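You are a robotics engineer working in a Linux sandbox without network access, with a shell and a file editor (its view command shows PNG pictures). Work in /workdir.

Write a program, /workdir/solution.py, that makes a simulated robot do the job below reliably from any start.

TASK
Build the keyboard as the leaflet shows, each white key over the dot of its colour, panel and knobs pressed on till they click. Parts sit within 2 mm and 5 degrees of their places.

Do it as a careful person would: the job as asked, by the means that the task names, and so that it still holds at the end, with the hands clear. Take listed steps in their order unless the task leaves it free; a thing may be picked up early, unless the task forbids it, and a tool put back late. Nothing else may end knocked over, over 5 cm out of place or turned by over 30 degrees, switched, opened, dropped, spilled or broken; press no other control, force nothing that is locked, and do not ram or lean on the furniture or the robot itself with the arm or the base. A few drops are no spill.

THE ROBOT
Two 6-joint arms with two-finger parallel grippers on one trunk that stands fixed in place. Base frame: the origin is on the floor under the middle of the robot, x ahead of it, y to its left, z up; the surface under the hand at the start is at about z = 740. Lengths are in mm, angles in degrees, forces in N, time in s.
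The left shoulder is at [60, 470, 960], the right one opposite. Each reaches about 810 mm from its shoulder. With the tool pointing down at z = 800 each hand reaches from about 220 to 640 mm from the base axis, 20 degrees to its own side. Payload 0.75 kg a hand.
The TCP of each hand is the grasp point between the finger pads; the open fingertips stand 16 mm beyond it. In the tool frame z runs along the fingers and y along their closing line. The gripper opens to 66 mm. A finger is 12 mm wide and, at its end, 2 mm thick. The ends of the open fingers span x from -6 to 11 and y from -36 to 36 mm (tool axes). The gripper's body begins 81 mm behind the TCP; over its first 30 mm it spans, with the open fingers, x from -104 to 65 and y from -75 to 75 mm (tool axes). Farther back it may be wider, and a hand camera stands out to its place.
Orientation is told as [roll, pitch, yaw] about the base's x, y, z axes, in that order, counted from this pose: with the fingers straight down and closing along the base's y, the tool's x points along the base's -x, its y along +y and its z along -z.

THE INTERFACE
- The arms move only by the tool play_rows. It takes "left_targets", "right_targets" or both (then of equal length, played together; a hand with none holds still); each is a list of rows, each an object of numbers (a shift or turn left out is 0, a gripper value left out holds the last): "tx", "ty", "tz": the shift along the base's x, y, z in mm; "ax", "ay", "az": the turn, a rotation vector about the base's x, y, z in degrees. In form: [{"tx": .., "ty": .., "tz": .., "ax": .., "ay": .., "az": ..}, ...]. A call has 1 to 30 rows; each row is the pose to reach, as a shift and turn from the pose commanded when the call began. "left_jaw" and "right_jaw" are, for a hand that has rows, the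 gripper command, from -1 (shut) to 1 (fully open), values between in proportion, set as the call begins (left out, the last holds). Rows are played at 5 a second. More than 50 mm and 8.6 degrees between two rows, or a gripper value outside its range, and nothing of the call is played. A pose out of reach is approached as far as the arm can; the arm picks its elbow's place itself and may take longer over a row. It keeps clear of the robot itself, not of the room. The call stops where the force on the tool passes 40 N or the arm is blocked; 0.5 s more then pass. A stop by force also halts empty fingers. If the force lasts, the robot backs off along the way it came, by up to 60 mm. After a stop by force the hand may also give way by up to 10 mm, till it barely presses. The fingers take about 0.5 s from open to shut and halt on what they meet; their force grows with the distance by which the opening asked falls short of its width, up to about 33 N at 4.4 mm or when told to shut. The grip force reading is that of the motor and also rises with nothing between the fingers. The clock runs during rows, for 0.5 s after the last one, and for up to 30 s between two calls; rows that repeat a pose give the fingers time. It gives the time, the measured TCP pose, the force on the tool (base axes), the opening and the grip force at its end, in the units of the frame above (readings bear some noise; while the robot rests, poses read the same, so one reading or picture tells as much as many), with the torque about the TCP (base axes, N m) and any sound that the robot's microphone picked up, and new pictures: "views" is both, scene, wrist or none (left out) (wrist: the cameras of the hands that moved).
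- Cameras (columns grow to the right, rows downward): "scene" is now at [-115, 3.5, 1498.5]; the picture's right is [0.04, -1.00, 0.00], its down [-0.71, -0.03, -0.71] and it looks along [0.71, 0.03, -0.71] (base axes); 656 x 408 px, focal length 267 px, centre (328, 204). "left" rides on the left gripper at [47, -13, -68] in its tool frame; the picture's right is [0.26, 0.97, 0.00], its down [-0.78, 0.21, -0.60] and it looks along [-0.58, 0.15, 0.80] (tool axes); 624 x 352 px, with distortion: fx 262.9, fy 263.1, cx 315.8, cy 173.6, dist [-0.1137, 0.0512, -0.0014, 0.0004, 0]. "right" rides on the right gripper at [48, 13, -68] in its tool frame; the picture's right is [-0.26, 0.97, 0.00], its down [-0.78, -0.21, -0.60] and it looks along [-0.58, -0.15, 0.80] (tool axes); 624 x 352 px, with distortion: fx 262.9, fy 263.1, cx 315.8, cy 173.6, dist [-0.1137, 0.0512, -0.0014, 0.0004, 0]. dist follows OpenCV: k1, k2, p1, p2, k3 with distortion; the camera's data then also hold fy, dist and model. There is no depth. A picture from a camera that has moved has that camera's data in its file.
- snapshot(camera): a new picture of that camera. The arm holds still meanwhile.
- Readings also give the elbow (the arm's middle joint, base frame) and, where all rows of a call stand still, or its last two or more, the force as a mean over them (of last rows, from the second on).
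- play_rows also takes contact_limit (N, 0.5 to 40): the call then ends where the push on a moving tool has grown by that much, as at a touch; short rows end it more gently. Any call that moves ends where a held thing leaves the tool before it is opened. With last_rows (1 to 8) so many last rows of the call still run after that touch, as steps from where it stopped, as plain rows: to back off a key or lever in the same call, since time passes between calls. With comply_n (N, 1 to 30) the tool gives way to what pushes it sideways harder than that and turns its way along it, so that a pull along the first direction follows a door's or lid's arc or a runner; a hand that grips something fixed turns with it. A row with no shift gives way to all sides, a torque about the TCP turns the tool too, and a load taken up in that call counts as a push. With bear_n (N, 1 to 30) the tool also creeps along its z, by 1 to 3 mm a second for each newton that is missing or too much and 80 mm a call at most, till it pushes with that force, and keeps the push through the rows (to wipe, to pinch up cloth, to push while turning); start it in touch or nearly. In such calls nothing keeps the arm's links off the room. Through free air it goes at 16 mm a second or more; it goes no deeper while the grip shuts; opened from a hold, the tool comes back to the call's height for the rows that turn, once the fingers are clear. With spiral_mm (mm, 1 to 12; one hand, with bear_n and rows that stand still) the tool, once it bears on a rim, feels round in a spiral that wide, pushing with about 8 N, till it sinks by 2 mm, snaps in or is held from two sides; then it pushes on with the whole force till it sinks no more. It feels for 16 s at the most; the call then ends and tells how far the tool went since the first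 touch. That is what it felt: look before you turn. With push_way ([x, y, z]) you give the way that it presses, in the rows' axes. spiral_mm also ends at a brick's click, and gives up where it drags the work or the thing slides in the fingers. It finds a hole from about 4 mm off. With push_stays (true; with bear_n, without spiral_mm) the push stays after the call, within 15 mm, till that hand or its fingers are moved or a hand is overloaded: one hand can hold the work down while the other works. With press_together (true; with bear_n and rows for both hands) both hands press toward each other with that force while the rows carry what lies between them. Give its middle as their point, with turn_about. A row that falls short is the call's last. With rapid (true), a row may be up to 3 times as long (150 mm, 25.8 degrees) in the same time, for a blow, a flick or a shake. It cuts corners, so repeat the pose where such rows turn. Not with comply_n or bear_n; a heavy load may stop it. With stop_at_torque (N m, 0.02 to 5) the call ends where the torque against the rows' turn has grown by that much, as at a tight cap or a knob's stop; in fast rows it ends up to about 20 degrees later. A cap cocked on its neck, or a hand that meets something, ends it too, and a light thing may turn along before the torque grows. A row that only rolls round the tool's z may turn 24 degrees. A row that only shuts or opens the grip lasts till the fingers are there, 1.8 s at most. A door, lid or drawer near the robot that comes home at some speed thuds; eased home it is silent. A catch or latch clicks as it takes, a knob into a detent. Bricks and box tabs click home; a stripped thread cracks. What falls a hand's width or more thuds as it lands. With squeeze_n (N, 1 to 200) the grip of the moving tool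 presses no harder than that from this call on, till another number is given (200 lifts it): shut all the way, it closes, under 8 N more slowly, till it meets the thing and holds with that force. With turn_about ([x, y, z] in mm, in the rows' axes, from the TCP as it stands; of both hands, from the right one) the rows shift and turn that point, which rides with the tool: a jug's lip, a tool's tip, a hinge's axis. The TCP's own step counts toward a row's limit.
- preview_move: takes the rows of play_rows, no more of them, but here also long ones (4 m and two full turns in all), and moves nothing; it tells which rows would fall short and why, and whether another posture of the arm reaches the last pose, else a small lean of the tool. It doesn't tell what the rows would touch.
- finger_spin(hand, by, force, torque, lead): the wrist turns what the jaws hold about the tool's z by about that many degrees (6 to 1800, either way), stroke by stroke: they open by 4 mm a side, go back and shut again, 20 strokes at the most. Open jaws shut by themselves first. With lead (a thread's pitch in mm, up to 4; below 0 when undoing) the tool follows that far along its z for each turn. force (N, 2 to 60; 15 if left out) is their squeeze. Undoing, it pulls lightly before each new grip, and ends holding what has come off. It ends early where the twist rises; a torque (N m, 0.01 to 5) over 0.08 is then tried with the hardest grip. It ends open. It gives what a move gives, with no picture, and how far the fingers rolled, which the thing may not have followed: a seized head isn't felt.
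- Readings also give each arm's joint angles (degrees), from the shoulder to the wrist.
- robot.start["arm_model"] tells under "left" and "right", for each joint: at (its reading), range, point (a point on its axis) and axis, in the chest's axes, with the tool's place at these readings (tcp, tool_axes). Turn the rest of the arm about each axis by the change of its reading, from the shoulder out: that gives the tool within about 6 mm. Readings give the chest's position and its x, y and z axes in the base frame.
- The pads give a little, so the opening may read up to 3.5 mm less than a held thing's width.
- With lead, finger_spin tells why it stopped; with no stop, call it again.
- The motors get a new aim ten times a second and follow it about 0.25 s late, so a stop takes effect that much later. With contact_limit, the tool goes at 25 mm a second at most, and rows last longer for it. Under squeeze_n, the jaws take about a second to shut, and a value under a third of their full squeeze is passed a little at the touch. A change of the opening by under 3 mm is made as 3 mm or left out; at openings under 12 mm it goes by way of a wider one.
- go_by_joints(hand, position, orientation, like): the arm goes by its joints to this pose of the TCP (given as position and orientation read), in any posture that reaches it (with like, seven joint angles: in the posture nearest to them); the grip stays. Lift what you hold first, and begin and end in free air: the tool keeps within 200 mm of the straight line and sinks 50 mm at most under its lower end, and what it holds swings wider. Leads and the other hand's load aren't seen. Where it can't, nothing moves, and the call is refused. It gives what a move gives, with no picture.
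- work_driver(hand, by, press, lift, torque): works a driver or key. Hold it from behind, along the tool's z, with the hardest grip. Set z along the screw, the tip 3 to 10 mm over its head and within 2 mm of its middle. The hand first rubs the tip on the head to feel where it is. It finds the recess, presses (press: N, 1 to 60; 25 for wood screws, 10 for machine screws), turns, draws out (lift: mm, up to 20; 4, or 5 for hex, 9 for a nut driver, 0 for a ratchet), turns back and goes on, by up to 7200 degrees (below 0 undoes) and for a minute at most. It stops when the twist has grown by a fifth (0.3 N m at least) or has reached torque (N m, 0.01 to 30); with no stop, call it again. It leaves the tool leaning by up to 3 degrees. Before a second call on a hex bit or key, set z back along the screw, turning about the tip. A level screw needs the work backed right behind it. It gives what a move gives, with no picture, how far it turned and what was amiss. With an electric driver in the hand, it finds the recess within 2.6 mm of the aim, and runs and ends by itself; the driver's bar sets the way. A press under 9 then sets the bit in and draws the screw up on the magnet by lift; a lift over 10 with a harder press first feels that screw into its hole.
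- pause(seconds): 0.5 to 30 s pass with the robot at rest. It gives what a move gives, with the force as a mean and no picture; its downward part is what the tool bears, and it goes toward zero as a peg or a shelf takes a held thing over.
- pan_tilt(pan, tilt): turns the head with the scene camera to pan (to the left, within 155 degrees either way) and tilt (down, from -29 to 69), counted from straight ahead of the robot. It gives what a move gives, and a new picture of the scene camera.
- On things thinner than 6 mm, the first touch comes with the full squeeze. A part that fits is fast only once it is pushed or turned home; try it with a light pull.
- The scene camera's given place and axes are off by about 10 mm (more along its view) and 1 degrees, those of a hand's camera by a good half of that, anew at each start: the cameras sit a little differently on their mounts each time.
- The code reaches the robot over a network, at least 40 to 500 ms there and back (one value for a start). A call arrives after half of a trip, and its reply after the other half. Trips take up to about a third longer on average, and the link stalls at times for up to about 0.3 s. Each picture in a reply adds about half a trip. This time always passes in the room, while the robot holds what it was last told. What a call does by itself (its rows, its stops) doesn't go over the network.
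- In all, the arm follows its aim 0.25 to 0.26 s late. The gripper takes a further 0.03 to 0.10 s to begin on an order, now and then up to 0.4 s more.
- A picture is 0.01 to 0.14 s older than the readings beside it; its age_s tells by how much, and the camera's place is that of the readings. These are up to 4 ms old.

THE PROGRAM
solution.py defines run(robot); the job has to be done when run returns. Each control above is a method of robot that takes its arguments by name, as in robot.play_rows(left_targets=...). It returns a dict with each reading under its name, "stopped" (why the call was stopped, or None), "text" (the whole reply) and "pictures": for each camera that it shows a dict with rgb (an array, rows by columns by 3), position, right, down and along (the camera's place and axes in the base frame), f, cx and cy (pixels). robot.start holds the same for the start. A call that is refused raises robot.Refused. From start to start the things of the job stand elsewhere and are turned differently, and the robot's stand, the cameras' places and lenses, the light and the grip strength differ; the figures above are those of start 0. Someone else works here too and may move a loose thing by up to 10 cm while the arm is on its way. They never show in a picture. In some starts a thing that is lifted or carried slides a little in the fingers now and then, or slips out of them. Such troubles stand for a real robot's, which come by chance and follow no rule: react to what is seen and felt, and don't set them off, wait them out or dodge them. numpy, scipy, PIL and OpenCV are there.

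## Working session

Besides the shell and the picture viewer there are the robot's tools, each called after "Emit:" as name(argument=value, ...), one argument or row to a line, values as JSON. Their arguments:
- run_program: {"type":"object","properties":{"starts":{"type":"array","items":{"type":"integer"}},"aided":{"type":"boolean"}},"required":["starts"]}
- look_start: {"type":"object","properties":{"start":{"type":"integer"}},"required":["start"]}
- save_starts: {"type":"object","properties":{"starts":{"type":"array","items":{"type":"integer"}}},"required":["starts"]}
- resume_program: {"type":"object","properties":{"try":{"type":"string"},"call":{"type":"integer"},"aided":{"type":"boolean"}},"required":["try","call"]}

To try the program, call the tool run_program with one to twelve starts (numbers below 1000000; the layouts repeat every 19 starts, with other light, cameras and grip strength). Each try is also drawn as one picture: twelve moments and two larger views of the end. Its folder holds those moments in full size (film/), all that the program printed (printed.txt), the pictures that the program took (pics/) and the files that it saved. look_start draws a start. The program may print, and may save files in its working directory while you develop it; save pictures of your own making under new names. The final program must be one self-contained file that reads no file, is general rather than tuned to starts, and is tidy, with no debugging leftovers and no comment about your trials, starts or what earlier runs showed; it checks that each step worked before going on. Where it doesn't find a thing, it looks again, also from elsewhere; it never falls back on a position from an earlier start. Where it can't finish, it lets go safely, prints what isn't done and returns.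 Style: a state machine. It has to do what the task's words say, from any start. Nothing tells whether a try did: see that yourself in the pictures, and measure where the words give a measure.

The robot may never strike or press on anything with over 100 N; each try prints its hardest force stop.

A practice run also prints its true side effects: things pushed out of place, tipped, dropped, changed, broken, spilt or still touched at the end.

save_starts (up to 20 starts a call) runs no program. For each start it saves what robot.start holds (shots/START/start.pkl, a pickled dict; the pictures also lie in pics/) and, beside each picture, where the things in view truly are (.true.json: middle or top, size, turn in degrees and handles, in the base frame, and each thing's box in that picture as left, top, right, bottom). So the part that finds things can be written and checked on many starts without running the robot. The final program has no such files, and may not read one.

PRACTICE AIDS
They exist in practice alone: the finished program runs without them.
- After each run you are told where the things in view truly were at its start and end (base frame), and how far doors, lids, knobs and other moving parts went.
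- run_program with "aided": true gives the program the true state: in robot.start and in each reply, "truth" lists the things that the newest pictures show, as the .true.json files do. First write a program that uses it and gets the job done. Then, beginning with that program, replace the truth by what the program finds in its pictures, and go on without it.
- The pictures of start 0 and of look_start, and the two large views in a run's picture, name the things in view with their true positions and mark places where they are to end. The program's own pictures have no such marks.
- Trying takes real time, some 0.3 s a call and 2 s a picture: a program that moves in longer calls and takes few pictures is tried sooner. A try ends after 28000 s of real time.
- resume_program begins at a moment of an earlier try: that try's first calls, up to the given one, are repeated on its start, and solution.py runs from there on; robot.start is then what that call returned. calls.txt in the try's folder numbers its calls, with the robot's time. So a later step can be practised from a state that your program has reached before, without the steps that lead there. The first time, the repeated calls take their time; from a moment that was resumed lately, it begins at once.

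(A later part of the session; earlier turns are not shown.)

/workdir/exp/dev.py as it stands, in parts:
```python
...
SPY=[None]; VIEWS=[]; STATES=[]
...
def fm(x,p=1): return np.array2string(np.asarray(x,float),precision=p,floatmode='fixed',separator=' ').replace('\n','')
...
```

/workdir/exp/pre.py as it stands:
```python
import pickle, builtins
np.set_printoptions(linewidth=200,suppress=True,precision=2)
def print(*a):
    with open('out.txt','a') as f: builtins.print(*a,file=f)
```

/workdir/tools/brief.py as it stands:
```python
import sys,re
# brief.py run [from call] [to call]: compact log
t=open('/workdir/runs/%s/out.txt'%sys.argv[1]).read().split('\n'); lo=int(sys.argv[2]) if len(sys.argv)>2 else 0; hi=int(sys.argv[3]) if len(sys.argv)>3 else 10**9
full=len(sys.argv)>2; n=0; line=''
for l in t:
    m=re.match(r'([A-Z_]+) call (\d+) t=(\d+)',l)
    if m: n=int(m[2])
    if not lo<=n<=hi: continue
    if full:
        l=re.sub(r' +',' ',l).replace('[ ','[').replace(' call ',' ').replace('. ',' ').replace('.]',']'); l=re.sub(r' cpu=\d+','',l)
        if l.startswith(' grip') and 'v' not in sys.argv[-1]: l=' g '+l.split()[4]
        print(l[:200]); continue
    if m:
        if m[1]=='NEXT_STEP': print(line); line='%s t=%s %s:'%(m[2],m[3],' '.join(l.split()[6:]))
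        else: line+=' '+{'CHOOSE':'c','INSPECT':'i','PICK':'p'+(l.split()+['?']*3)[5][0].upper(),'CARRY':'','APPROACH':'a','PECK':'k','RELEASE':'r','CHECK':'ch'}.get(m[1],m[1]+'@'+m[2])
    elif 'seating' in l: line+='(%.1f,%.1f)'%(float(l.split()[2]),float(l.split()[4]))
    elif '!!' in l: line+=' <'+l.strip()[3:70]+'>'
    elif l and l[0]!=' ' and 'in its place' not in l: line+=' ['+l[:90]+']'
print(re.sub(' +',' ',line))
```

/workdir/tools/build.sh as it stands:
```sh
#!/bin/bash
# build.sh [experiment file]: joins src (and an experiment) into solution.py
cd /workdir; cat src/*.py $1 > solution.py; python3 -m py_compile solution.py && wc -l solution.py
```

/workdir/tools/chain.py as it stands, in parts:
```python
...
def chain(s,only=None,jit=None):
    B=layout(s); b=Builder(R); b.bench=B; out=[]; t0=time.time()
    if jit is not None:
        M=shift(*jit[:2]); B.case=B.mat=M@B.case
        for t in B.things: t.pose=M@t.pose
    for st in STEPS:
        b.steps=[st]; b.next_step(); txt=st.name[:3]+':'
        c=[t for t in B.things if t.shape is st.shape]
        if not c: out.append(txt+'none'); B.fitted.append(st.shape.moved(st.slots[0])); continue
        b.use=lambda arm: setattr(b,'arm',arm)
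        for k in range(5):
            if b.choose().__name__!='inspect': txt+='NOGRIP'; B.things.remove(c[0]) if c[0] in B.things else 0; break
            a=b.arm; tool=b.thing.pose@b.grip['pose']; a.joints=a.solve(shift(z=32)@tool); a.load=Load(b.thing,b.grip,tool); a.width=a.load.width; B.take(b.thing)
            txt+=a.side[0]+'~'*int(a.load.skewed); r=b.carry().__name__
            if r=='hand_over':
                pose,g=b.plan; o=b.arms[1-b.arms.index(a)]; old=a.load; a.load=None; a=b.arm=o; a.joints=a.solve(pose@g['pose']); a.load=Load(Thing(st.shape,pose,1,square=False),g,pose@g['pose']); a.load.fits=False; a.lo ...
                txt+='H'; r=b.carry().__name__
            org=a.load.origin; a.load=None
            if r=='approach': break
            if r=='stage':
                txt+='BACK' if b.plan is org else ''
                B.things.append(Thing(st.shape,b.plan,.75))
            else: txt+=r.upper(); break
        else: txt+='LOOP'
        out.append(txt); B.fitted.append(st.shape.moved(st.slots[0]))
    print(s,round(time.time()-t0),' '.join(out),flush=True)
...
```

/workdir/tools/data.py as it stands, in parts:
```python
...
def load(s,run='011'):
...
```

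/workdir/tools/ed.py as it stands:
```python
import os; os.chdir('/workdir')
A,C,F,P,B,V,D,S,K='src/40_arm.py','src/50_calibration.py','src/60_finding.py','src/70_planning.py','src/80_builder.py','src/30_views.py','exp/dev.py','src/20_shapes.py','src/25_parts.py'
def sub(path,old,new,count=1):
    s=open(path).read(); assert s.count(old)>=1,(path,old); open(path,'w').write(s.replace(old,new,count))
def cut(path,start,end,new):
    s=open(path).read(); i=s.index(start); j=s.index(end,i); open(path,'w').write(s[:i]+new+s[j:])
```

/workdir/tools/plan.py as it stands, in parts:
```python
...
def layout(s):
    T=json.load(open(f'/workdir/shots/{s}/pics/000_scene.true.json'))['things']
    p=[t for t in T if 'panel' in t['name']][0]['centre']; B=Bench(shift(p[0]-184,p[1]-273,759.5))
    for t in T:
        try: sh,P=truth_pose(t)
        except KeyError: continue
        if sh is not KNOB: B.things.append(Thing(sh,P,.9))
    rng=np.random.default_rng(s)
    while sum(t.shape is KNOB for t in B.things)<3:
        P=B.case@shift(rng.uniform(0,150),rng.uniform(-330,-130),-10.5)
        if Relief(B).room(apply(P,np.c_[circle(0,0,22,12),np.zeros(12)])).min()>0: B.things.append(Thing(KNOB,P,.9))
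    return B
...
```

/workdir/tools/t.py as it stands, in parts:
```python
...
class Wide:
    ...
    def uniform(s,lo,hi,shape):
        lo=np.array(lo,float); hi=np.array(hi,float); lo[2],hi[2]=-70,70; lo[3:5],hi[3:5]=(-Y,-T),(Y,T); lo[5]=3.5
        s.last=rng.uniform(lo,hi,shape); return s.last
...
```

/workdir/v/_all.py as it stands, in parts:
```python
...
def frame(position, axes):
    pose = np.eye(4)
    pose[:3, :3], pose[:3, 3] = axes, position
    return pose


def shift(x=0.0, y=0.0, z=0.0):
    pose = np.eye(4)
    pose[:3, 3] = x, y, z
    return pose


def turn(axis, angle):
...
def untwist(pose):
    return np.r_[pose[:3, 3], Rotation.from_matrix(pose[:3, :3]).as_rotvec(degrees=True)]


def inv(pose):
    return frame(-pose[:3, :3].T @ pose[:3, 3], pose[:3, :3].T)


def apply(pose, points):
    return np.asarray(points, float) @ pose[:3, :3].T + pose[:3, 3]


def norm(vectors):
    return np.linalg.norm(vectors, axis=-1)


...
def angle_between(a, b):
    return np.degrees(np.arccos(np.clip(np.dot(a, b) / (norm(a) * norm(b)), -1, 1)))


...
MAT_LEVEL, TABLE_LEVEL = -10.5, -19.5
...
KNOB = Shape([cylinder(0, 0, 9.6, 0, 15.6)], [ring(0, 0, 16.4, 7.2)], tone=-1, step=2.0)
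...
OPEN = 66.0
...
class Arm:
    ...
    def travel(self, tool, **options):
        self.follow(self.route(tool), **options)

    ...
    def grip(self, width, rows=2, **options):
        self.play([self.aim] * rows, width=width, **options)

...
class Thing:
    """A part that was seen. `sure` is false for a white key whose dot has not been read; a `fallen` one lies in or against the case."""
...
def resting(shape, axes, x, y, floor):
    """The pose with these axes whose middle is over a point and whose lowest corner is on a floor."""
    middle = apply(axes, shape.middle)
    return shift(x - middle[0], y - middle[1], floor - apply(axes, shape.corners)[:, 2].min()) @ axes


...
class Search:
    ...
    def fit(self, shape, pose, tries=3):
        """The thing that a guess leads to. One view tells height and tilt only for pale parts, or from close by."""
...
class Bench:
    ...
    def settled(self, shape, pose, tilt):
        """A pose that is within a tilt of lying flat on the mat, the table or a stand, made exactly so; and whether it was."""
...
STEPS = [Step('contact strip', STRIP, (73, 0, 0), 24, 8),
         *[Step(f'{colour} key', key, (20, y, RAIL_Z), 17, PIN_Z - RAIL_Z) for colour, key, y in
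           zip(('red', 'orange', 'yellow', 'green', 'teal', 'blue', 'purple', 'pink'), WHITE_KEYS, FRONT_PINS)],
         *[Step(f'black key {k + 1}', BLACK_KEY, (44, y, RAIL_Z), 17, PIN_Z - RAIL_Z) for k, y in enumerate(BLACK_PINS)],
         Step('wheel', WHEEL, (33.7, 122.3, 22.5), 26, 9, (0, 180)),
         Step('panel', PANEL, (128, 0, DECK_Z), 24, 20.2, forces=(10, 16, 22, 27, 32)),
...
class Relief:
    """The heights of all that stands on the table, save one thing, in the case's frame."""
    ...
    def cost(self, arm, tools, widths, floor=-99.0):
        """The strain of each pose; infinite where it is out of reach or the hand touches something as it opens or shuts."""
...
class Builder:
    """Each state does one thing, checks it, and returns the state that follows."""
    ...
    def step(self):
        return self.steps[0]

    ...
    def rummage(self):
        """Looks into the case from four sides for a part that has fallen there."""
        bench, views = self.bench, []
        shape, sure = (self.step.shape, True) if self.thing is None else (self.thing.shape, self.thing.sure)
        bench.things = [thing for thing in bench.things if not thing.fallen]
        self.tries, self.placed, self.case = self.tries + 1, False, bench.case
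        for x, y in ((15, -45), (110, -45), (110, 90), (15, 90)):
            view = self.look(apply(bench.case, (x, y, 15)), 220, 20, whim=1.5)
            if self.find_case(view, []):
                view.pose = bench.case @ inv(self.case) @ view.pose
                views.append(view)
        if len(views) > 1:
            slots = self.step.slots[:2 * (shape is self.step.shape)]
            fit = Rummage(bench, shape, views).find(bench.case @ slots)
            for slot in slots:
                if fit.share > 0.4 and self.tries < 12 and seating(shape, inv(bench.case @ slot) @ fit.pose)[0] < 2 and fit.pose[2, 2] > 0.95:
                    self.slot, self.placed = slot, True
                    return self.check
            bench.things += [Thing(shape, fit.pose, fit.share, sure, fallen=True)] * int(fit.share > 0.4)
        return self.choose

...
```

```bash
cd /workdir/tools; python3 - <<'E'
from ed import *
sub(B,'''            for slot in slots:
                if fit.share > 0.4 and self.tries < 12 and seating''','''            found = fit.share > 0.4 and fit.ends > 0.25
            for slot in slots:
                if found and self.tries < 12 and seating''')
sub(B,"fallen=True)] * int(fit.share > 0.4)","fallen=True)] * int(found)")
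E
cat > mkdrop.py <<'E'
"""mkdrop.py: writes exp/drop.py from CONFIG {start: (wanted steps or None, steps to drop)}"""
import pickle,sys
def make(CONFIG,extra=''):
    keys={}
    for s in CONFIG:
        st=pickle.load(open(f'/workdir/shots/{s}/start.pkl','rb')); keys[tuple(st['right_position'][:2])+tuple(st['left_position'][:2])]=(s,*CONFIG[s])
    open('/workdir/exp/drop.py','w').write('''
CONFIG=%r
DROPS=[]; RNG=[None]
def setup(robot):
    k=np.r_[robot.start['right_position'][:2],robot.start['left_position'][:2]]
    key=min(CONFIG,key=lambda c:norm(k-c)); b=Builder(robot)
    if norm(k-key)>2: return b
    s,want,drops=CONFIG[key]; DROPS[:]=drops; RNG[0]=np.random.default_rng(s)
    if want: b.steps=[x for x in STEPS if any(w in x.name for w in want)]
    return b
_approach=Builder.approach
def approach(self):
    hit=[d for d in DROPS if d in self.step.name]
    if not hit: return _approach(self)
    DROPS.remove(hit[0]); arm,r=self.arm,RNG[0]; self.case=self.bench.case; self.clicks=sum(a.clicks for a in self.arms)
    for _ in range(200):
        mid=apply(self.case,(r.uniform(0,135),r.uniform(-95,135),r.uniform(65,90))); P=self.case@self.slot
        P=shift(*mid)@turn('z',r.normal()*30)@turn('x',r.normal()*10)@turn('y',r.normal()*8)@frame((0,0,0),P[:3,:3])@shift(*-self.step.shape.middle)
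        tool=P@inv(arm.load.held)
        if np.isfinite(Relief(self.bench).cost(arm,(shift(z=-10)@tool)[None],[OPEN]))[0]: break
    arm.travel(tool); print('DROP call',SPY[0].n,'t=0',fm(untwist(inv(self.case)@P),0)); arm.grip(OPEN,4); arm.grip(0,3)
    return self.lost
Builder.approach=approach
_give_up=Builder.give_up
def give_up(self):
    if self.bench is None or len(self.steps)<2: return _give_up(self)
    _give_up(self); self.steps.pop(0); return self.next_step
Builder.give_up=give_up
'''%keys+extra)
E
python3 - <<'E'
from mkdrop import make
make({120:(('strip','wheel','knob'),['strip','wheel','knob 1']),
122:(('red','orange','panel','knob'),['red','orange','panel']),
126:(('green','black key 1','knob'),['green','black key 1','knob 2']),
132:(('yellow','pink','knob'),['pink']),
125:(None,['blue','black key 2','black key 4','wheel']),
117:(None,['yellow','teal','black key 3','panel','knob 2'])})
E
./build.sh "exp/pre.py exp/dev.py exp/drop.py"; (timeout 400 python3 chain.py 11,13) & (sleep 1; timeout 400 python3 chain.py 14,18); wait
```

```text
2289 solution.py
```

```bash
cd /workdir/tools; export OMP_NUM_THREADS=1 OPENBLAS_NUM_THREADS=1; cat > t.py <<'E'
from chain import *
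import cProfile,pstats,signal
def h(*a): raise KeyboardInterrupt
signal.signal(signal.SIGALRM,h); signal.alarm(60)
pr=cProfile.Profile(); pr.enable()
try: chain(18)
except KeyboardInterrupt: print('interrupted')
pr.disable(); pstats.Stats(pr).sort_stats('cumtime').print_stats(12)
E
python3 t.py | grep -v "^$" | cut -c1-150; uptime; free -m | head -2
```

```text
interrupted
         24496110 function calls (24496108 primitive calls) in 60.000 seconds
   Ordered by: cumulative time
   List reduced from 88 to 12 due to restriction <12>
   ncalls  tottime  percall  cumtime  percall filename:lineno(function)
        1    0.000    0.000   60.000   60.000 /workdir/tools/chain.py:2(chain)
        1    2.937    2.937   60.000   60.000 /workdir/tools/plan.py:2(layout)
    11474   12.396    0.001   55.417    0.005 /workdir/v/_all.py:1300(__init__)
    22946   12.947    0.001   12.947    0.001 {dilate}
   940811    2.665    0.000   11.710    0.000 /workdir/v/_all.py:319(fill_hull)
   986727    3.060    0.000    3.212    0.000 /workdir/v/_all.py:55(apply)
  1858696    0.593    0.000    2.842    0.000 {method 'max' of 'numpy.ndarray' objects}
   940810    2.634    0.000    2.634    0.000 {fillConvexPoly}
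 20:38:25 up  6:43,  0 users,  load average: 1.26, 1.45, 1.26
               total        used        free      shared  buff/cache   available
Mem:            3984         362        3537          13         316        3621
```

```bash
cd /workdir/tools; export OMP_NUM_THREADS=1 OPENBLAS_NUM_THREADS=1; python3 - <<'E'
from ed import *
sub('tools/plan.py',".min()>0: B.things.append(Thing(KNOB,P,.9))",".min()>-1: B.things.append(Thing(KNOB,P,.9))")
sub('tools/plan.py',"    while sum(t.shape is KNOB","    for x,y in {6:[(240,-311)],8:[(251,-315)],12:[(255,-299)],18:[(246,-248)],14:[(-125,-197)]}.get(s,[]): B.things.append(Thing(KNOB,B.case@resting(KNOB,turn('z',rng.uniform(0,360))@turn('x',90+90*(s==14)),x,y,TABLE_LEVEL),.9))\n    while sum(t.shape is KNOB")
sub('tools/chain.py',"B.things.append(Thing(st.shape,b.plan,.75))","B.things.append(Thing(st.shape,B.settled(st.shape,b.plan,25)[0],.75)); txt+='(%.0f)'%angle_between(b.plan[:3,2],(0,0,1)) if st.shape is KNOB else ''")
sub('tools/chain.py',"    for st in STEPS:","    for st in STEPS[int(os.environ.get('FROM',0)):]:")
E
(timeout 400 python3 chain.py 11,13;FROM=16 timeout 100 python3 chain.py 6,8) & (sleep 1; timeout 400 python3 chain.py 14,18; FROM=16 timeout 100 python3 chain.py 12); wait
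```

```text
14 4 con:r red:l ora:r yel:l gre:r tea:lr blu:rr pur:lr pin:r bla:l bla:l bla:l bla:lr bla:lr whe:rl pan:lr kno:r kno:r kno:r(108)r(18)r
11 8 con:r red:ll ora:r yel:lr gre:r tea:lr blu:r pur:lr pin:r bla:r~l bla:r bla:lr bla:lr bla:lr whe:rl pan:lr kno:r kno:r kno:r
18 7 con:r red:l ora:r yel:lHl gre:r tea:l blu:r pur:lr pin:r bla:l bla:l bla:l bla:l bla:lr whe:rl pan:l kno:r kno:r kno:r(90)l(18)r
12 1 kno:r kno:r kno:r(90)l(18)r
13 12 con:r red:lr ora:r yel:r gre:rr tea:lHr blu:rr pur:r pin:rHr bla:r bla:lr bla:lr bla:lr bla:lr whe:r pan:l~r kno:r kno:r kno:r
6 1 kno:r~(18)r kno:r kno:r
8 1 kno:r kno:r kno:r(90)l(18)r
```

Emit:
run_program(
  starts=[125,117,120,122,126,132],
)

```text
start 125: the program ran to its end; ended at 1908 s after 680 calls; force stops 0; side effects: none; picture: runs/021_start125/film.png
truly, at the start (base frame, mm): red dot piano key middle [528.0, 350.0, 748.0], turned -97.0 degrees; black piano key middle [620.0, -10.0, 762.0], turned 1.0 degrees; orange dot piano key middle [349.0, -279.0, 757.0], turned -77.0 degrees; black piano key middle [537.0, 148.0, 762.0], turned -92.0 degrees; yellow dot piano key middle [405.0, 110.0, 757.0], turned -87.0 degrees; green dot piano key middle [379.0, -455.0, 754.0], turned -65.0 degrees; black piano key middle [516.0, 197.0, 762.0], turned -123.0 degrees; teal dot piano key middle [405.0, 275.0, 757.0], turned -93.0 degrees; black piano key middle [378.0, 235.0, 762.0], turned -89.0 degrees; blue dot piano key middle [472.0, -333.0, 757.0], turned -176.0 degrees; black piano key middle [520.0, 255.0, 762.0], turned -111.0 degrees; purple dot piano key middle [405.0, 165.0, 757.0], turned -87.0 degrees; pink dot piano key middle [405.0, -230.0, 757.0], turned -89.0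 degrees; contact strip middle [630.0, -310.0, 761.0], turned -90.0 degrees; modulation wheel middle [544.0, -380.0, 771.0], turned -90.0 degrees; control panel middle [627.0, 190.0, 761.0], turned -90.0 degrees
truly, at the end (base frame, mm): red dot piano key middle [488.0, -1.0, 777.0], turned -90.0 degrees; black piano key middle [613.0, -3.0, 755.0], turned 171.0 degrees; orange dot piano key middle [488.0, -24.0, 777.0], turned -90.0 degrees; black piano key middle [512.0, -10.0, 782.0], turned -90.0 degrees; yellow dot piano key middle [489.0, -48.0, 777.0], turned -90.0 degrees; green dot piano key middle [488.0, -72.0, 777.0], turned -90.0 degrees; black piano key middle [513.0, -80.0, 782.0], turned -90.0 degrees; teal dot piano key middle [488.0, -95.0, 777.0], turned -90.0 degrees; black piano key middle [513.0, -107.0, 782.0], turned -90.0 degrees; blue dot piano key middle [488.0, -119.0, 777.0], turned -90.0 degrees; black piano key middle [513.0, -39.0, 782.0], turned -90.0 degrees; purple dot piano key middle [489.0, -142.0, 777.0], turned -90.0 degrees; pink dot piano key middle [489.0, -166.0, 777.0], turned -90.0 degrees; modulation wheel middle [474.0, 40.0, 783.0], turned -90.0 degrees; control panel middle [559.0, -83.0, 791.0], turned -90.0 degrees; ribbed knob middle [568.0, -143.0, 805.0], turned -55.0 degrees

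start 117: the program ran to its end; ended at 2269 s after 767 calls; force stops 0; side effects: none; picture: runs/021_start117/film.png
truly, at the start (base frame, mm): red dot piano key middle [409.0, 243.0, 757.0], turned 80.0 degrees; black piano key middle [629.0, 21.0, 762.0], turned -32.0 degrees; orange dot piano key middle [405.0, -285.0, 757.0], turned -90.0 degrees; black piano key middle [537.0, 148.0, 762.0], turned -92.0 degrees; yellow dot piano key middle [330.0, 59.0, 757.0], turned 36.0 degrees; green dot piano key middle [505.0, -457.0, 748.0], turned 78.0 degrees; black piano key middle [537.0, 191.0, 762.0], turned -91.0 degrees; teal dot piano key middle [424.0, 336.0, 754.0], turned 142.0 degrees; black piano key middle [561.0, 253.0, 762.0], turned -176.0 degrees; blue dot piano key middle [348.0, -412.0, 757.0], turned -86.0 degrees; black piano key middle [575.0, 358.0, 753.0], turned 164.0 degrees; purple dot piano key middle [405.0, 165.0, 757.0], turned -87.0 degrees; pink dot piano key middle [405.0, -230.0, 757.0], turned -89.0 degrees; contact strip middle [630.0, -310.0, 761.0], turned -90.0 degrees; modulation wheel middle [544.0, -380.0, 771.0], turned -90.0 degrees; control panel middle [627.0, 190.0, 761.0], turned -90.0 degrees
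truly, at the end (base frame, mm): red dot piano key middle [489.0, -2.0, 777.0], turned -90.0 degrees; black piano key middle [646.0, 11.0, 755.0], turned 141.0 degrees; orange dot piano key middle [489.0, -25.0, 777.0], turned -90.0 degrees; black piano key middle [515.0, -80.0, 782.0], turned -90.0 degrees; yellow dot piano key middle [489.0, -48.0, 777.0], turned -90.0 degrees; green dot piano key middle [489.0, -72.0, 777.0], turned -90.0 degrees; black piano key middle [514.0, -39.0, 782.0], turned -90.0 degrees; teal dot piano key middle [490.0, -96.0, 777.0], turned -90.0 degrees; black piano key middle [514.0, -11.0, 782.0], turned -90.0 degrees; blue dot piano key middle [490.0, -119.0, 777.0], turned -90.0 degrees; black piano key middle [514.0, -107.0, 782.0], turned -90.0 degrees; purple dot piano key middle [489.0, -143.0, 777.0], turned -90.0 degrees; pink dot piano key middle [490.0, -167.0, 777.0], turned -90.0 degrees; contact strip middle [514.0, -84.0, 763.0], turned -90.0 degrees; modulation wheel middle [475.0, 37.0, 783.0], turned -90.0 degrees; control panel middle [560.0, -84.0, 791.0], turned -90.0 degrees

start 120: the program ran to its end; ended at 1063 s after 276 calls; force stops 0; side effects: midi knob is still touched; picture: runs/021_start120/film.png
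truly, at the start (base frame, mm): red dot piano key middle [355.0, 170.0, 757.0], turned -93.0 degrees; black piano key middle [305.0, -16.0, 762.0], turned 176.0 degrees; orange dot piano key middle [355.0, -335.0, 757.0], turned -90.0 degrees; black piano key middle [487.0, 98.0, 762.0], turned -92.0 degrees; yellow dot piano key middle [355.0, 60.0, 757.0], turned -87.0 degrees; green dot piano key middle [380.0, -465.0, 757.0], turned 105.0 degrees; black piano key middle [487.0, 141.0, 762.0], turned -91.0 degrees; teal dot piano key middle [350.0, 258.0, 757.0], turned -143.0 degrees; black piano key middle [457.0, 243.0, 762.0], turned 98.0 degrees; blue dot piano key middle [355.0, -390.0, 757.0], turned -90.0 degrees; black piano key middle [501.0, 338.0, 753.0], turned -118.0 degrees; purple dot piano key middle [355.0, 115.0, 757.0], turned -87.0 degrees; pink dot piano key middle [503.0, -326.0, 757.0], turned -154.0 degrees; contact strip middle [580.0, -360.0, 761.0], turned -90.0 degrees; modulation wheel middle [495.0, -430.0, 771.0], turned -90.0 degrees; control panel middle [577.0, 140.0, 761.0], turned -90.0 degrees
truly, at the end (base frame, mm): red dot piano key middle [355.0, 170.0, 757.0], turned -93.0 degrees; black piano key middle [305.0, -16.0, 762.0], turned 176.0 degrees; orange dot piano key middle [355.0, -335.0, 757.0], turned -90.0 degrees; black piano key middle [488.0, 98.0, 762.0], turned -92.0 degrees; yellow dot piano key middle [355.0, 60.0, 757.0], turned -87.0 degrees; green dot piano key middle [380.0, -465.0, 757.0], turned 105.0 degrees; black piano key middle [487.0, 141.0, 762.0], turned -91.0 degrees; teal dot piano key middle [350.0, 258.0, 757.0], turned -143.0 degrees; black piano key middle [457.0, 243.0, 762.0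], turned 98.0 degrees; blue dot piano key middle [355.0, -390.0, 757.0], turned -90.0 degrees; black piano key middle [501.0, 338.0, 753.0], turned -118.0 degrees; purple dot piano key middle [355.0, 115.0, 757.0], turned -87.0 degrees; pink dot piano key middle [503.0, -326.0, 757.0], turned -154.0 degrees; contact strip middle [508.0, -215.0, 796.0], turned -94.0 degrees; modulation wheel middle [459.0, -159.0, 773.0], turned 127.0 degrees; control panel middle [577.0, 140.0, 761.0], turned -90.0 degrees

start 122: the program ran to its end; ended at 842 s after 290 calls; force stops 0; side effects: midi knob is still touched; picture: runs/021_start122/film.png
truly, at the start (base frame, mm): red dot piano key middle [355.0, 400.0, 748.0], turned 101.0 degrees; black piano key middle [487.0, 155.0, 762.0], turned -88.0 degrees; orange dot piano key middle [355.0, -235.0, 757.0], turned -90.0 degrees; black piano key middle [487.0, 198.0, 762.0], turned -92.0 degrees; yellow dot piano key middle [355.0, 160.0, 757.0], turned -87.0 degrees; green dot piano key middle [393.0, -334.0, 757.0], turned 75.0 degrees; black piano key middle [487.0, 266.0, 762.0], turned 126.0 degrees; teal dot piano key middle [468.0, 324.0, 757.0], turned -97.0 degrees; black piano key middle [340.0, 310.0, 762.0], turned -82.0 degrees; blue dot piano key middle [447.0, -436.0, 748.0], turned 130.0 degrees; black piano key middle [474.0, 443.0, 753.0], turned -175.0 degrees; purple dot piano key middle [355.0, 215.0, 757.0], turned -87.0 degrees; pink dot piano key middle [355.0, -180.0, 757.0], turned -89.0 degrees; contact strip middle [580.0, -260.0, 761.0], turned -90.0 degrees; modulation wheel middle [495.0, -330.0, 771.0], turned -90.0 degrees; control panel middle [577.0, 240.0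, 761.0], turned -90.0 degrees
truly, at the end (base frame, mm): red dot piano key middle [440.0, 49.0, 777.0], turned -90.0 degrees; black piano key middle [488.0, 155.0, 762.0], turned -88.0 degrees; orange dot piano key middle [439.0, 26.0, 777.0], turned -90.0 degrees; black piano key middle [488.0, 198.0, 762.0], turned -92.0 degrees; yellow dot piano key middle [355.0, 160.0, 757.0], turned -87.0 degrees; green dot piano key middle [393.0, -334.0, 757.0], turned 75.0 degrees; black piano key middle [487.0, 266.0, 762.0], turned 126.0 degrees; teal dot piano key middle [468.0, 324.0, 757.0], turned -96.0 degrees; black piano key middle [341.0, 310.0, 762.0], turned -82.0 degrees; blue dot piano key middle [447.0, -436.0, 748.0], turned 130.0 degrees; black piano key middle [474.0, 443.0, 753.0], turned -175.0 degrees; purple dot piano key middle [355.0, 215.0, 757.0], turned -87.0 degrees; pink dot piano key middle [355.0, -180.0, 757.0], turned -89.0 degrees; contact strip middle [580.0, -260.0, 761.0], turned -90.0 degrees; modulation wheel middle [495.0, -330.0, 771.0], turned -90.0 degrees; control panel middle [510.0, -33.0, 791.0], turned -90.0 degrees

start 126: the program ran to its end; ended at 925 s after 309 calls; force stops 0; side effects: none; picture: runs/021_start126/film.png
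truly, at the start (base frame, mm): red dot piano key middle [405.0, 220.0, 757.0], turned -93.0 degrees; black piano key middle [325.0, -67.0, 762.0], turned 69.0 degrees; orange dot piano key middle [405.0, -285.0, 757.0], turned -90.0 degrees; black piano key middle [537.0, 148.0, 762.0], turned -92.0 degrees; yellow dot piano key middle [330.0, 78.0, 757.0], turned -34.0 degrees; green dot piano key middle [427.0, -416.0, 757.0], turned -71.0 degrees; black piano key middle [538.0, 191.0, 762.0], turned -91.0 degrees; teal dot piano key middle [405.0, 275.0, 757.0], turned -93.0 degrees; black piano key middle [466.0, 403.0, 753.0], turned -162.0 degrees; blue dot piano key middle [405.0, -340.0, 757.0], turned -90.0 degrees; black piano key middle [521.0, 296.0, 762.0], turned 147.0 degrees; purple dot piano key middle [405.0, 165.0, 757.0], turned -87.0 degrees; pink dot piano key middle [405.0, -230.0, 757.0], turned -89.0 degrees; contact strip middle [630.0, -310.0, 761.0], turned -90.0 degrees; modulation wheel middle [545.0, -380.0, 771.0], turned -90.0 degrees; control panel middle [627.0, 190.0, 761.0], turned -90.0 degrees
truly, at the end (base frame, mm): red dot piano key middle [405.0, 220.0, 757.0], turned -93.0 degrees; black piano key middle [448.0, -73.0, 798.0], turned -120.0 degrees; orange dot piano key middle [405.0, -285.0, 757.0], turned -90.0 degrees; black piano key middle [538.0, 148.0, 762.0], turned -92.0 degrees; yellow dot piano key middle [330.0, 78.0, 757.0], turned -34.0 degrees; green dot piano key middle [490.0, -71.0, 777.0], turned -90.0 degrees; black piano key middle [515.0, -9.0, 782.0], turned -90.0 degrees; teal dot piano key middle [405.0, 275.0, 757.0], turned -93.0 degrees; black piano key middle [466.0, 403.0, 753.0],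 turned -162.0 degrees; blue dot piano key middle [405.0, -340.0, 757.0], turned -90.0 degrees; black piano key middle [521.0, 296.0, 762.0], turned 147.0 degrees; purple dot piano key middle [405.0, 165.0, 757.0], turned -87.0 degrees; pink dot piano key middle [405.0, -230.0, 757.0], turned -89.0 degrees; contact strip middle [630.0, -310.0, 761.0], turned -90.0 degrees; modulation wheel middle [545.0, -380.0, 771.0], turned -90.0 degrees; control panel middle [627.0, 190.0, 761.0], turned -90.0 degrees

start 132: the program ran to its end; ended at 694 s after 239 calls; force stops 0; side effects: midi knob is still touched; picture: runs/021_start132/film.png
truly, at the start (base frame, mm): red dot piano key middle [341.0, 275.0, 757.0], turned 100.0 degrees; black piano key middle [487.0, 155.0, 762.0], turned -88.0 degrees; orange dot piano key middle [412.0, -242.0, 757.0], turned 101.0 degrees; black piano key middle [487.0, 198.0, 762.0], turned -92.0 degrees; yellow dot piano key middle [250.0, 118.0, 751.0], turned 176.0 degrees; green dot piano key middle [355.0, -345.0, 757.0], turned -89.0 degrees; black piano key middle [482.0, 434.0, 753.0], turned -89.0 degrees; teal dot piano key middle [355.0, 325.0, 757.0], turned -93.0 degrees; black piano key middle [535.0, 385.0, 753.0], turned -61.0 degrees; blue dot piano key middle [355.0, -290.0, 757.0], turned -90.0 degrees; black piano key middle [325.0, 387.0, 758.0], turned 48.0 degrees; purple dot piano key middle [355.0, 215.0, 757.0], turned -87.0 degrees; pink dot piano key middle [302.0, -172.0, 757.0], turned -170.0 degrees; contact strip middle [580.0, -260.0, 761.0], turned -90.0 degrees; modulation wheel middle [494.0, -330.0, 771.0], turned -90.0 degrees; control panel middle [577.0, 240.0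, 761.0], turned -90.0 degrees
truly, at the end (base frame, mm): red dot piano key middle [341.0, 275.0, 757.0], turned 100.0 degrees; black piano key middle [488.0, 155.0, 762.0], turned -88.0 degrees; orange dot piano key middle [412.0, -242.0, 757.0], turned 101.0 degrees; black piano key middle [488.0, 198.0, 762.0], turned -92.0 degrees; yellow dot piano key middle [439.0, 2.0, 777.0], turned -90.0 degrees; green dot piano key middle [355.0, -345.0, 757.0], turned -89.0 degrees; black piano key middle [482.0, 434.0, 753.0], turned -89.0 degrees; teal dot piano key middle [355.0, 325.0, 757.0], turned -93.0 degrees; black piano key middle [535.0, 385.0, 753.0], turned -61.0 degrees; blue dot piano key middle [355.0, -290.0, 757.0], turned -90.0 degrees; black piano key middle [325.0, 387.0, 758.0], turned 48.0 degrees; purple dot piano key middle [355.0, 215.0, 757.0], turned -87.0 degrees; pink dot piano key middle [440.0, -115.0, 777.0], turned -90.0 degrees; contact strip middle [580.0, -260.0, 761.0], turned -90.0 degrees; modulation wheel middle [495.0, -330.0, 771.0], turned -90.0 degrees; control panel middle [577.0, 240.0, 761.0], turned -90.0 degrees
```

```bash
cd /workdir/tools; for s in 120 122 126 132; do echo "== $s"; python3 brief.py 021_start$s | sed -E 's/( c FIND@[0-9]+){3,}/ FINDxN/g; s/( c i){4,}/ (c i)xN/g' | cut -c1-520; done
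```

```text
== 120
 CALIBRATE@0 SURVEY@24
44 t=193 contact strip: c i pR  DROP@52 LOST@54 FIND@54 RUMMAGE@55 c FIND@59 RUMMAGE@76 c FIND@81 RUMMAGE@86(152.6,2.2) FINDxN c GIVE_UP@102 [not done: contact strip, wheel, knob 1, knob 2, knob 3]
102 t=483 wheel: c i pR  DROP@111 LOST@113 FIND@113 RUMMAGE@114(172.3,-8.5)(172.3,-8.5) c i RUMMAGE@120(172.4,-8.9)(172.4,-8.9) c i pR c i RUMMAGE@134(152.3,-8.9)(152.3,-8.9) c i RUMMAGE@140(152.5,-9.0)(152.5,-9.0) c i RUMMAGE@146(152.5,-8.5)(152.5,-8.5) c i RUMMAGE@152 c i RUMMAGE@158 c i RUMMAGE@164 c GIVE_UP@168 [not done: wheel, knob 1, knob 2, knob 3]
168 t=753 knob 1: c i pR  DROP@176 LOST@178 FIND@178 c i pR  a k(0.6,10.1) k(2.3,10.3) k(2.6,11.2) k(0.8,6.5)(0.7,2.5) r PRESS@206 <213 heard: snap> ch(0.4,-1.4)(0.4,-1.4) DONE@216
216 t=868 knob 2: c i pR STAGE@224 c i c i pL STAGE@240 <244 left hand out of reach, approached as far as the arm can: row 5> [stopped: out of reach] BACK_OFF@244 STAGE@245 <249 left hand out of reach, approached as far as the arm can: row 7> [stopped: out of reach] BACK_OFF@249 STAGE@250 <252 left hand out of reach, approached as far as the arm can: row 8> [stopped: out of reach] BACK_OFF@252 STAGE@253 <255 left hand out of reach, approached as far as the arm can: row 8> [stopped: out of reach] BACK_OFF@255 STAGE@
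== 122
 CALIBRATE@0 SURVEY@24
46 t=197 red key: c i pL  DROP@56 LOST@58 FIND@58 c i pL  a k(1.3,6.7) r ch(0.5,0.2)(0.5,0.2) DONE@77
77 t=280 orange key: c i pR  DROP@86 LOST@88 FIND@88 RUMMAGE@89(125.3,31.1) c i pR  HAND_OVER@100 <107 stopped in row 1 (right hand): the held thing left the tool; th> [stopped: stopped in row 1 (right hand): the held thing left the tool; the commanded pose i] BACK_OFF@107  LOST@108 FIND@108 c i pR  a k(2.3,11.6) k(0.7,9.2)(0.7,1.3) r ch(0.4,-0.2)(0.4,-0.2) DONE@131
131 t=434 panel: c i pL  DROP@140 LOST@142 FIND@142 RUMMAGE@143(60.1,0.7) c i pR <156 stopped in row 5 (right hand): the held thing left the tool; th> [stopped: stopped in row 5 (right hand): the held thing left the tool; the commanded pose i] BACK_OFF@156 LOST@156 FIND@156 RUMMAGE@157(56.0,0.8) c i pR  a k(0.8,15.7)(1.8,8.2) r PRESS@176 <182 heard: snap> ch(0.5,1.6)(0.5,1.6) DONE@185
185 t=589 knob 1: c i pR  a k(1.7,10.9) k(0.5,10.3) k(1.2,10.3) k(1.1,10.3) k(0.2,6.4)(0.0,1.3) r PRESS@216 <222 heard: snap> ch(0.3,-1.7)(0.3,-1.7) DONE@225
225 t=671 knob 2: c i pR  a k(0.5,7.3)(0.4,3.3) r PRESS@239 <246 heard: snap> ch(0.3,-2.6)(0.3,-2.6) DONE@249
249 t=721 knob 3: c i pR STAGE@257 c i pL STAGE@271 <272 left hand out of reach, approached as far as the arm can: row 2> [stopped: out of reach] BACK_OFF@272 STAGE@273 <274 left hand out of reach, approached as far as the arm can: row 8> [stopped: out of reach] BACK_OFF@274 STAGE@275 <276 left hand out of reach, approached as far as the arm can: row 8> [stopped: out of reach] BACK_OFF@276 STAGE@277 <278 left hand out of reach, approached as far as the arm can: row 8> [stopped: out of reach] BACK_OFF@278 STAGE@279 
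== 126
 CALIBRATE@0 SURVEY@24
45 t=183 green key: c i pR  DROP@54 LOST@56 FIND@56 c i pR  a k(1.6,9.9)(1.9,9.5) k(1.3,7.2)(1.3,1.4) r ch(0.4,-0.0)(0.4,-0.0) DONE@78
78 t=274 black key 1: c i pR  DROP@88 LOST@90 FIND@90 c i pL  a k(1.1,8.3)(1.2,2.9) r ch(0.7,-1.5)(0.7,-1.5) DONE@107
107 t=359 knob 1: c i pR  a k(0.7,9.9) k(1.6,9.7) k(1.0,5.4)(1.1,0.9) r PRESS@132 <138 heard: snap> ch(0.2,-0.7)(0.2,-0.7) DONE@141
141 t=436 knob 2: c i pR  DROP@149 LOST@151 FIND@151 c i c i c i pR  STAGE@163 c i pR  STAGE@175 c i pR  a k(0.9,10.0) k(2.5,11.2) k(3.5,10.8) k(0.5,7.2)(0.7,2.4) r PRESS@208 <214 heard: snap> ch(0.3,-0.9)(0.3,-0.9) DONE@217
217 t=633 knob 3: c FIND@217 RUMMAGE@236(124.2,-33.4)(124.2,-33.4) c i pR  STAGE@248 c i pR  STAGE@260 c i pR  STAGE@272 c i pR  a k(1.5,9.7)(2.4,8.5) k(1.7,8.3)(1.5,0.0) r PRESS@299 <305 heard: snap> ch(0.5,-0.2)(0.5,-0.2) DONE@308
308 t=920 : FINISH@308 END@309
== 132
 CALIBRATE@0 SURVEY@24
46 t=193 yellow key: c i <48 left hand out of reach, approached as far as the arm can: row 18> [stopped: out of reach] BACK_OFF@48 c i pL  HAND_OVER@57  STAGE@68 c i pR  a k(0.5,7.6)(0.5,2.7) r ch(0.4,-0.3)(0.4,-0.3) DONE@91
91 t=329 pink key: c i pR  DROP@99 LOST@101 FIND@101 RUMMAGE@102(172.5,20.4) c i pR  a k(2.7,13.3) k(0.4,10.2) r ch(0.5,-0.0)(0.5,-0.0) DONE@124
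124 t=413 knob 1: c i pR c i c i pR  a k(1.9,11.8) k(3.1,11.9) k(2.6,11.7) k(0.7,5.2)(0.8,2.3) r PRESS@161 <166 heard: snap> ch(0.3,-0.4)(0.3,-0.4) DONE@169
169 t=516 knob 2: c i pR  a k(1.1,11.0) k(0.6,7.0)(0.6,1.8) r PRESS@189 <195 heard: snap> ch(0.2,-1.3)(0.2,-1.3) DONE@198
198 t=579 knob 3: c i pR STAGE@206 c i pR STAGE@218 <221 right hand out of reach, approached as far as the arm can: row > [stopped: out of reach] BACK_OFF@221 STAGE@222 <223 right hand out of reach, approached as far as the arm can: row > [stopped: out of reach] BACK_OFF@223 STAGE@224 <225 right hand out of reach, approached as far as the arm can: row > [stopped: out of reach] BACK_OFF@225 STAGE@226 <227 right hand out of reach, approached as far as the arm can: row > [stopped: out of reach] BACK_OFF@227 STAGE@228 
```

```bash
cd /workdir/tools; for s in 125 117; do echo "== $s"; python3 brief.py 021_start$s | sed -E 's/( c FIND@[0-9]+){3,}/ FINDxN/g; s/( c i){4,}/ (c i)xN/g' | cut -c1-420; done
```

```text
== 125
 CALIBRATE@0 SURVEY@24
39 t=159 contact strip: c i pR  a k(0.6,2.7) r ch(0.7,-0.4)(0.7,-0.4) DONE@54
54 t=204 red key: c i pL  STAGE@64 c i pL  a k(0.8,7.4) r ch(0.4,-0.2)(0.4,-0.2) DONE@85
85 t=289 orange key: c i pR  a k(0.5,5.5)(0.6,2.1) r ch(0.6,-0.1)(0.6,-0.1) DONE@102
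102 t=332 yellow key: c i pL  STAGE@110 c i pL  HAND_OVER@122  STAGE@132 c i pR  a k(0.5,7.5)(0.5,2.2) r ch(0.2,-0.5)(0.2,-0.5) DONE@154
154 t=466 green key: c i pR  a k(0.3,8.1) r ch(0.6,-0.3)(0.6,-0.3) DONE@172
172 t=518 teal key: c i pL  HAND_OVER@180  STAGE@191 c i pR  a k(0.5,8.7)(0.6,2.4) r ch(0.5,-0.2)(0.5,-0.2) DONE@213
213 t=627 blue key: c i pR  DROP@222 LOST@224 FIND@224 RUMMAGE@225(132.5,17.7) c i pR  a k(0.6,7.1)(0.5,2.0) r ch(0.2,-0.1)(0.2,-0.1) DONE@245
245 t=708 purple key: c i pL  STAGE@253 c i pR  a k(0.8,8.0)(0.5,2.0) r ch(0.4,-0.1)(0.4,-0.1) DONE@275
275 t=786 pink key: c i pR  a k(3.3,15.4) k(0.6,8.9) r ch(0.3,-0.1)(0.3,-0.1) DONE@293
293 t=822 black key 1: c i pR c i c i pL  a k(1.1,8.5)(0.9,6.1) r ch(1.8,3.8)(1.8,3.8)(0.5,0.0)(0.5,0.0) DONE@322
322 t=917 black key 2: c i pL  STAGE@330 c i pR  DROP@345 LOST@347 FIND@347 c i pL  STAGE@356 c i pR  a k(1.2,10.9) k(3.6,19.7) k(3.9,19.4) k(1.4,10.2)(1.7,7.4) r ch(0.7,11.2)(0.7,11.2)(1.0,0.2)(1.0,0.2) DONE@395
395 t=1114 black key 3: c i pL  STAGE@403 c i pR  a k(0.8,7.3)(1.2,5.6) r ch(1.5,0.4)(1.5,0.4) DONE@424
424 t=1196 black key 4: c i c i c i c FIND@431 c FIND@432 RUMMAGE@432(95.4,18.9) c i pR  DROP@445 LOST@447 FIND@447 c FIND@448 RUMMAGE@448(32.4,17.7) c i pR  a k(0.7,7.2)(1.4,4.7) r ch(1.7,-0.6)(1.7,-0.6) DONE@467
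467 t=1365 black key 5: FINDxN c GIVE_UP@486 [not done: black key 5, wheel, panel, knob 1, knob 2, knob 3]
486 t=1458 wheel: c i pR  STAGE@494 c i pL  DROP@509 LOST@511 FIND@511 RUMMAGE@512(70.2,23.5)(70.2,23.5) c i pL  a k(2.3,4.6) r ch(0.3,0.6)(0.3,0.6) DONE@533
533 t=1589 panel: c i pL  STAGE@543 c i pR  a k(1.2,16.2)(0.4,5.7) r PRESS@566 <572 heard: snap> ch(0.2,1.1)(0.2,1.1) DONE@575
575 t=1692 knob 1: c i pR  a k(0.9,6.8)(0.9,1.0) r PRESS@590 <596 heard: snap> ch(0.3,-1.1)(0.3,-1.1) DONE@599
599 t=1741 knob 2: c i pR  a k(1.4,9.6)(4.1,6.4) k(0.4,8.3)(2.4,7.7) k(0.5,8.0)(0.8,7.6) k(1.2,7.8)(1.2,7.5) k(1.3,7.6)(2.3,7.3) k(1.1,7.5)(2.4,6.2) r PRESS@641 <647 heard: snap> ch(0.2,-1.4)(0.2,-1.4) DONE@650
650 t=1841 knob 3: c i pR  a k(1.8,10.6) k(1.0,6.0)(1.0,2.3) r PRESS@668 <676 heard: snap> ch(0.5,-1.8)(0.5,-1.8) DONE@679
679 t=1901 : FINISH@679 END@680
== 117
 CALIBRATE@0 SURVEY@24
41 t=171 contact strip: c i pR  a k(2.8,7.9) k(2.7,7.8) k(3.4,7.4) k(0.6,2.3) r ch(0.4,-0.3)(0.4,-0.3) DONE@72
72 t=247 red key: c i pL  a k(1.0,7.0) r ch(0.8,0.1)(0.8,0.1) DONE@90
90 t=294 orange key: c i pR  a k(0.7,6.9)(0.7,2.0) r ch(0.6,-0.0)(0.6,-0.0) DONE@107
107 t=339 yellow key: c i pR  DROP@116 LOST@118 FIND@118 RUMMAGE@119(153.4,18.1) c i pR  a k(3.2,17.3) k(0.9,7.8)(0.6,1.9) r ch(0.4,-0.1)(0.4,-0.1) DONE@144
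144 t=443 green key: c i pR  a k(0.8,8.2) r ch(0.3,-0.5)(0.3,-0.5) DONE@162
162 t=490 teal key: c i pL  STAGE@170 c i pR  DROP@187 LOST@189 FIND@189 RUMMAGE@190(40.9,22.6) c i pR  HAND_OVER@201  STAGE@211 c i pR  a k(0.3,9.1)(0.3,1.1) r ch(0.2,-0.3)(0.2,-0.3) DONE@232
232 t=702 blue key: c i pR  STAGE@240 c i pR  a k(0.4,10.4) k(0.9,6.8)(0.8,1.2) r ch(0.5,-0.3)(0.5,-0.3) DONE@269
269 t=799 purple key: c i pL  STAGE@277 c i pR  a k(1.9,16.3) k(0.8,7.9)(0.7,2.2) r ch(0.6,-0.3)(0.6,-0.3) DONE@302
302 t=884 pink key: c i pR  a k(0.3,7.1) r ch(0.4,-0.1)(0.4,-0.1) DONE@316
316 t=916 black key 1: c i pL (c i)xN pL  a k(0.8,7.0)(1.0,2.8) r ch(0.8,3.3)(0.8,3.3) DONE@352
352 t=1057 black key 2: c i pL  a k(0.7,8.8)(0.9,3.4) r ch(0.5,1.0)(0.5,1.0) DONE@368
368 t=1094 black key 3: c i pL  STAGE@376 c i pR  DROP@390 LOST@392 FIND@392 c i pL  STAGE@401 c i pR  a k(0.4,8.3)(0.5,1.4) r ch(0.5,9.6)(0.5,9.6)(1.5,3.7)(1.5,3.7)(1.2,3.3)(1.2,3.3) MEND@424(2.8,1.1) RUMMAGE@424(164.3,1.7) c i RUMMAGE@431(1.7,1.3) ch(1.7,4.3)(1.7,4.3) DONE@436
436 t=1326 black key 4: FINDxN c i pL  HAND_OVER@449  STAGE@460 c i pR  a k(1.0,9.1)(1.5,5.6) r ch(2.2,9.5)(2.2,9.5)(0.9,1.8)(0.9,1.8) DONE@484
484 t=1476 black key 5: FINDxN c GIVE_UP@503 [not done: black key 5, wheel, panel, knob 1, knob 2, knob 3]
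503 t=1559 wheel: c i pR  STAGE@511 c i pL  a k(5.4,26.6) k(1.4,6.2)(2.2,3.0) r ch(0.3,0.4)(0.3,0.4) DONE@536
536 t=1642 panel: c i pL  STAGE@546 c i pR  DROP@561 LOST@563 FIND@563 RUMMAGE@564(93.4,13.2) c i pR  a k(0.7,15.0)(0.7,8.6) r PRESS@582 <589 heard: snap> ch(0.5,1.0)(0.5,1.0) DONE@592
592 t=1800 knob 1: c i pR  a k(0.5,10.4) k(1.5,10.2) k(0.9,3.9) r PRESS@614 <620 heard: snap> ch(0.3,-2.0)(0.3,-2.0) DONE@623
623 t=1866 knob 2: c i pR  DROP@632 LOST@634 FIND@634 c i pR  a k(0.5,11.2) k(1.5,11.2) k(1.8,11.4) k(1.3,10.4) k(0.9,11.1) k(0.6,10.3) k(2.6,10.9) k(0.5,6.1)(0.3,1.3) r PRESS@679 <686 heard: snap> ch(0.3,-3.2)(0.3,-3.2) DONE@689
689 t=2015 knob 3: c FIND@689 RUMMAGE@713(148.6,-8.6)(148.6,-8.6) c i c i pL  STAGE@730 c i pR  a k(0.5,9.6)(0.9,9.3) k(0.8,6.1)(0.3,3.1) r PRESS@756 <763 heard: snap> ch(0.5,-1.9)(0.5,-1.9) DONE@766
766 t=2263 : FINISH@766 END@767
```

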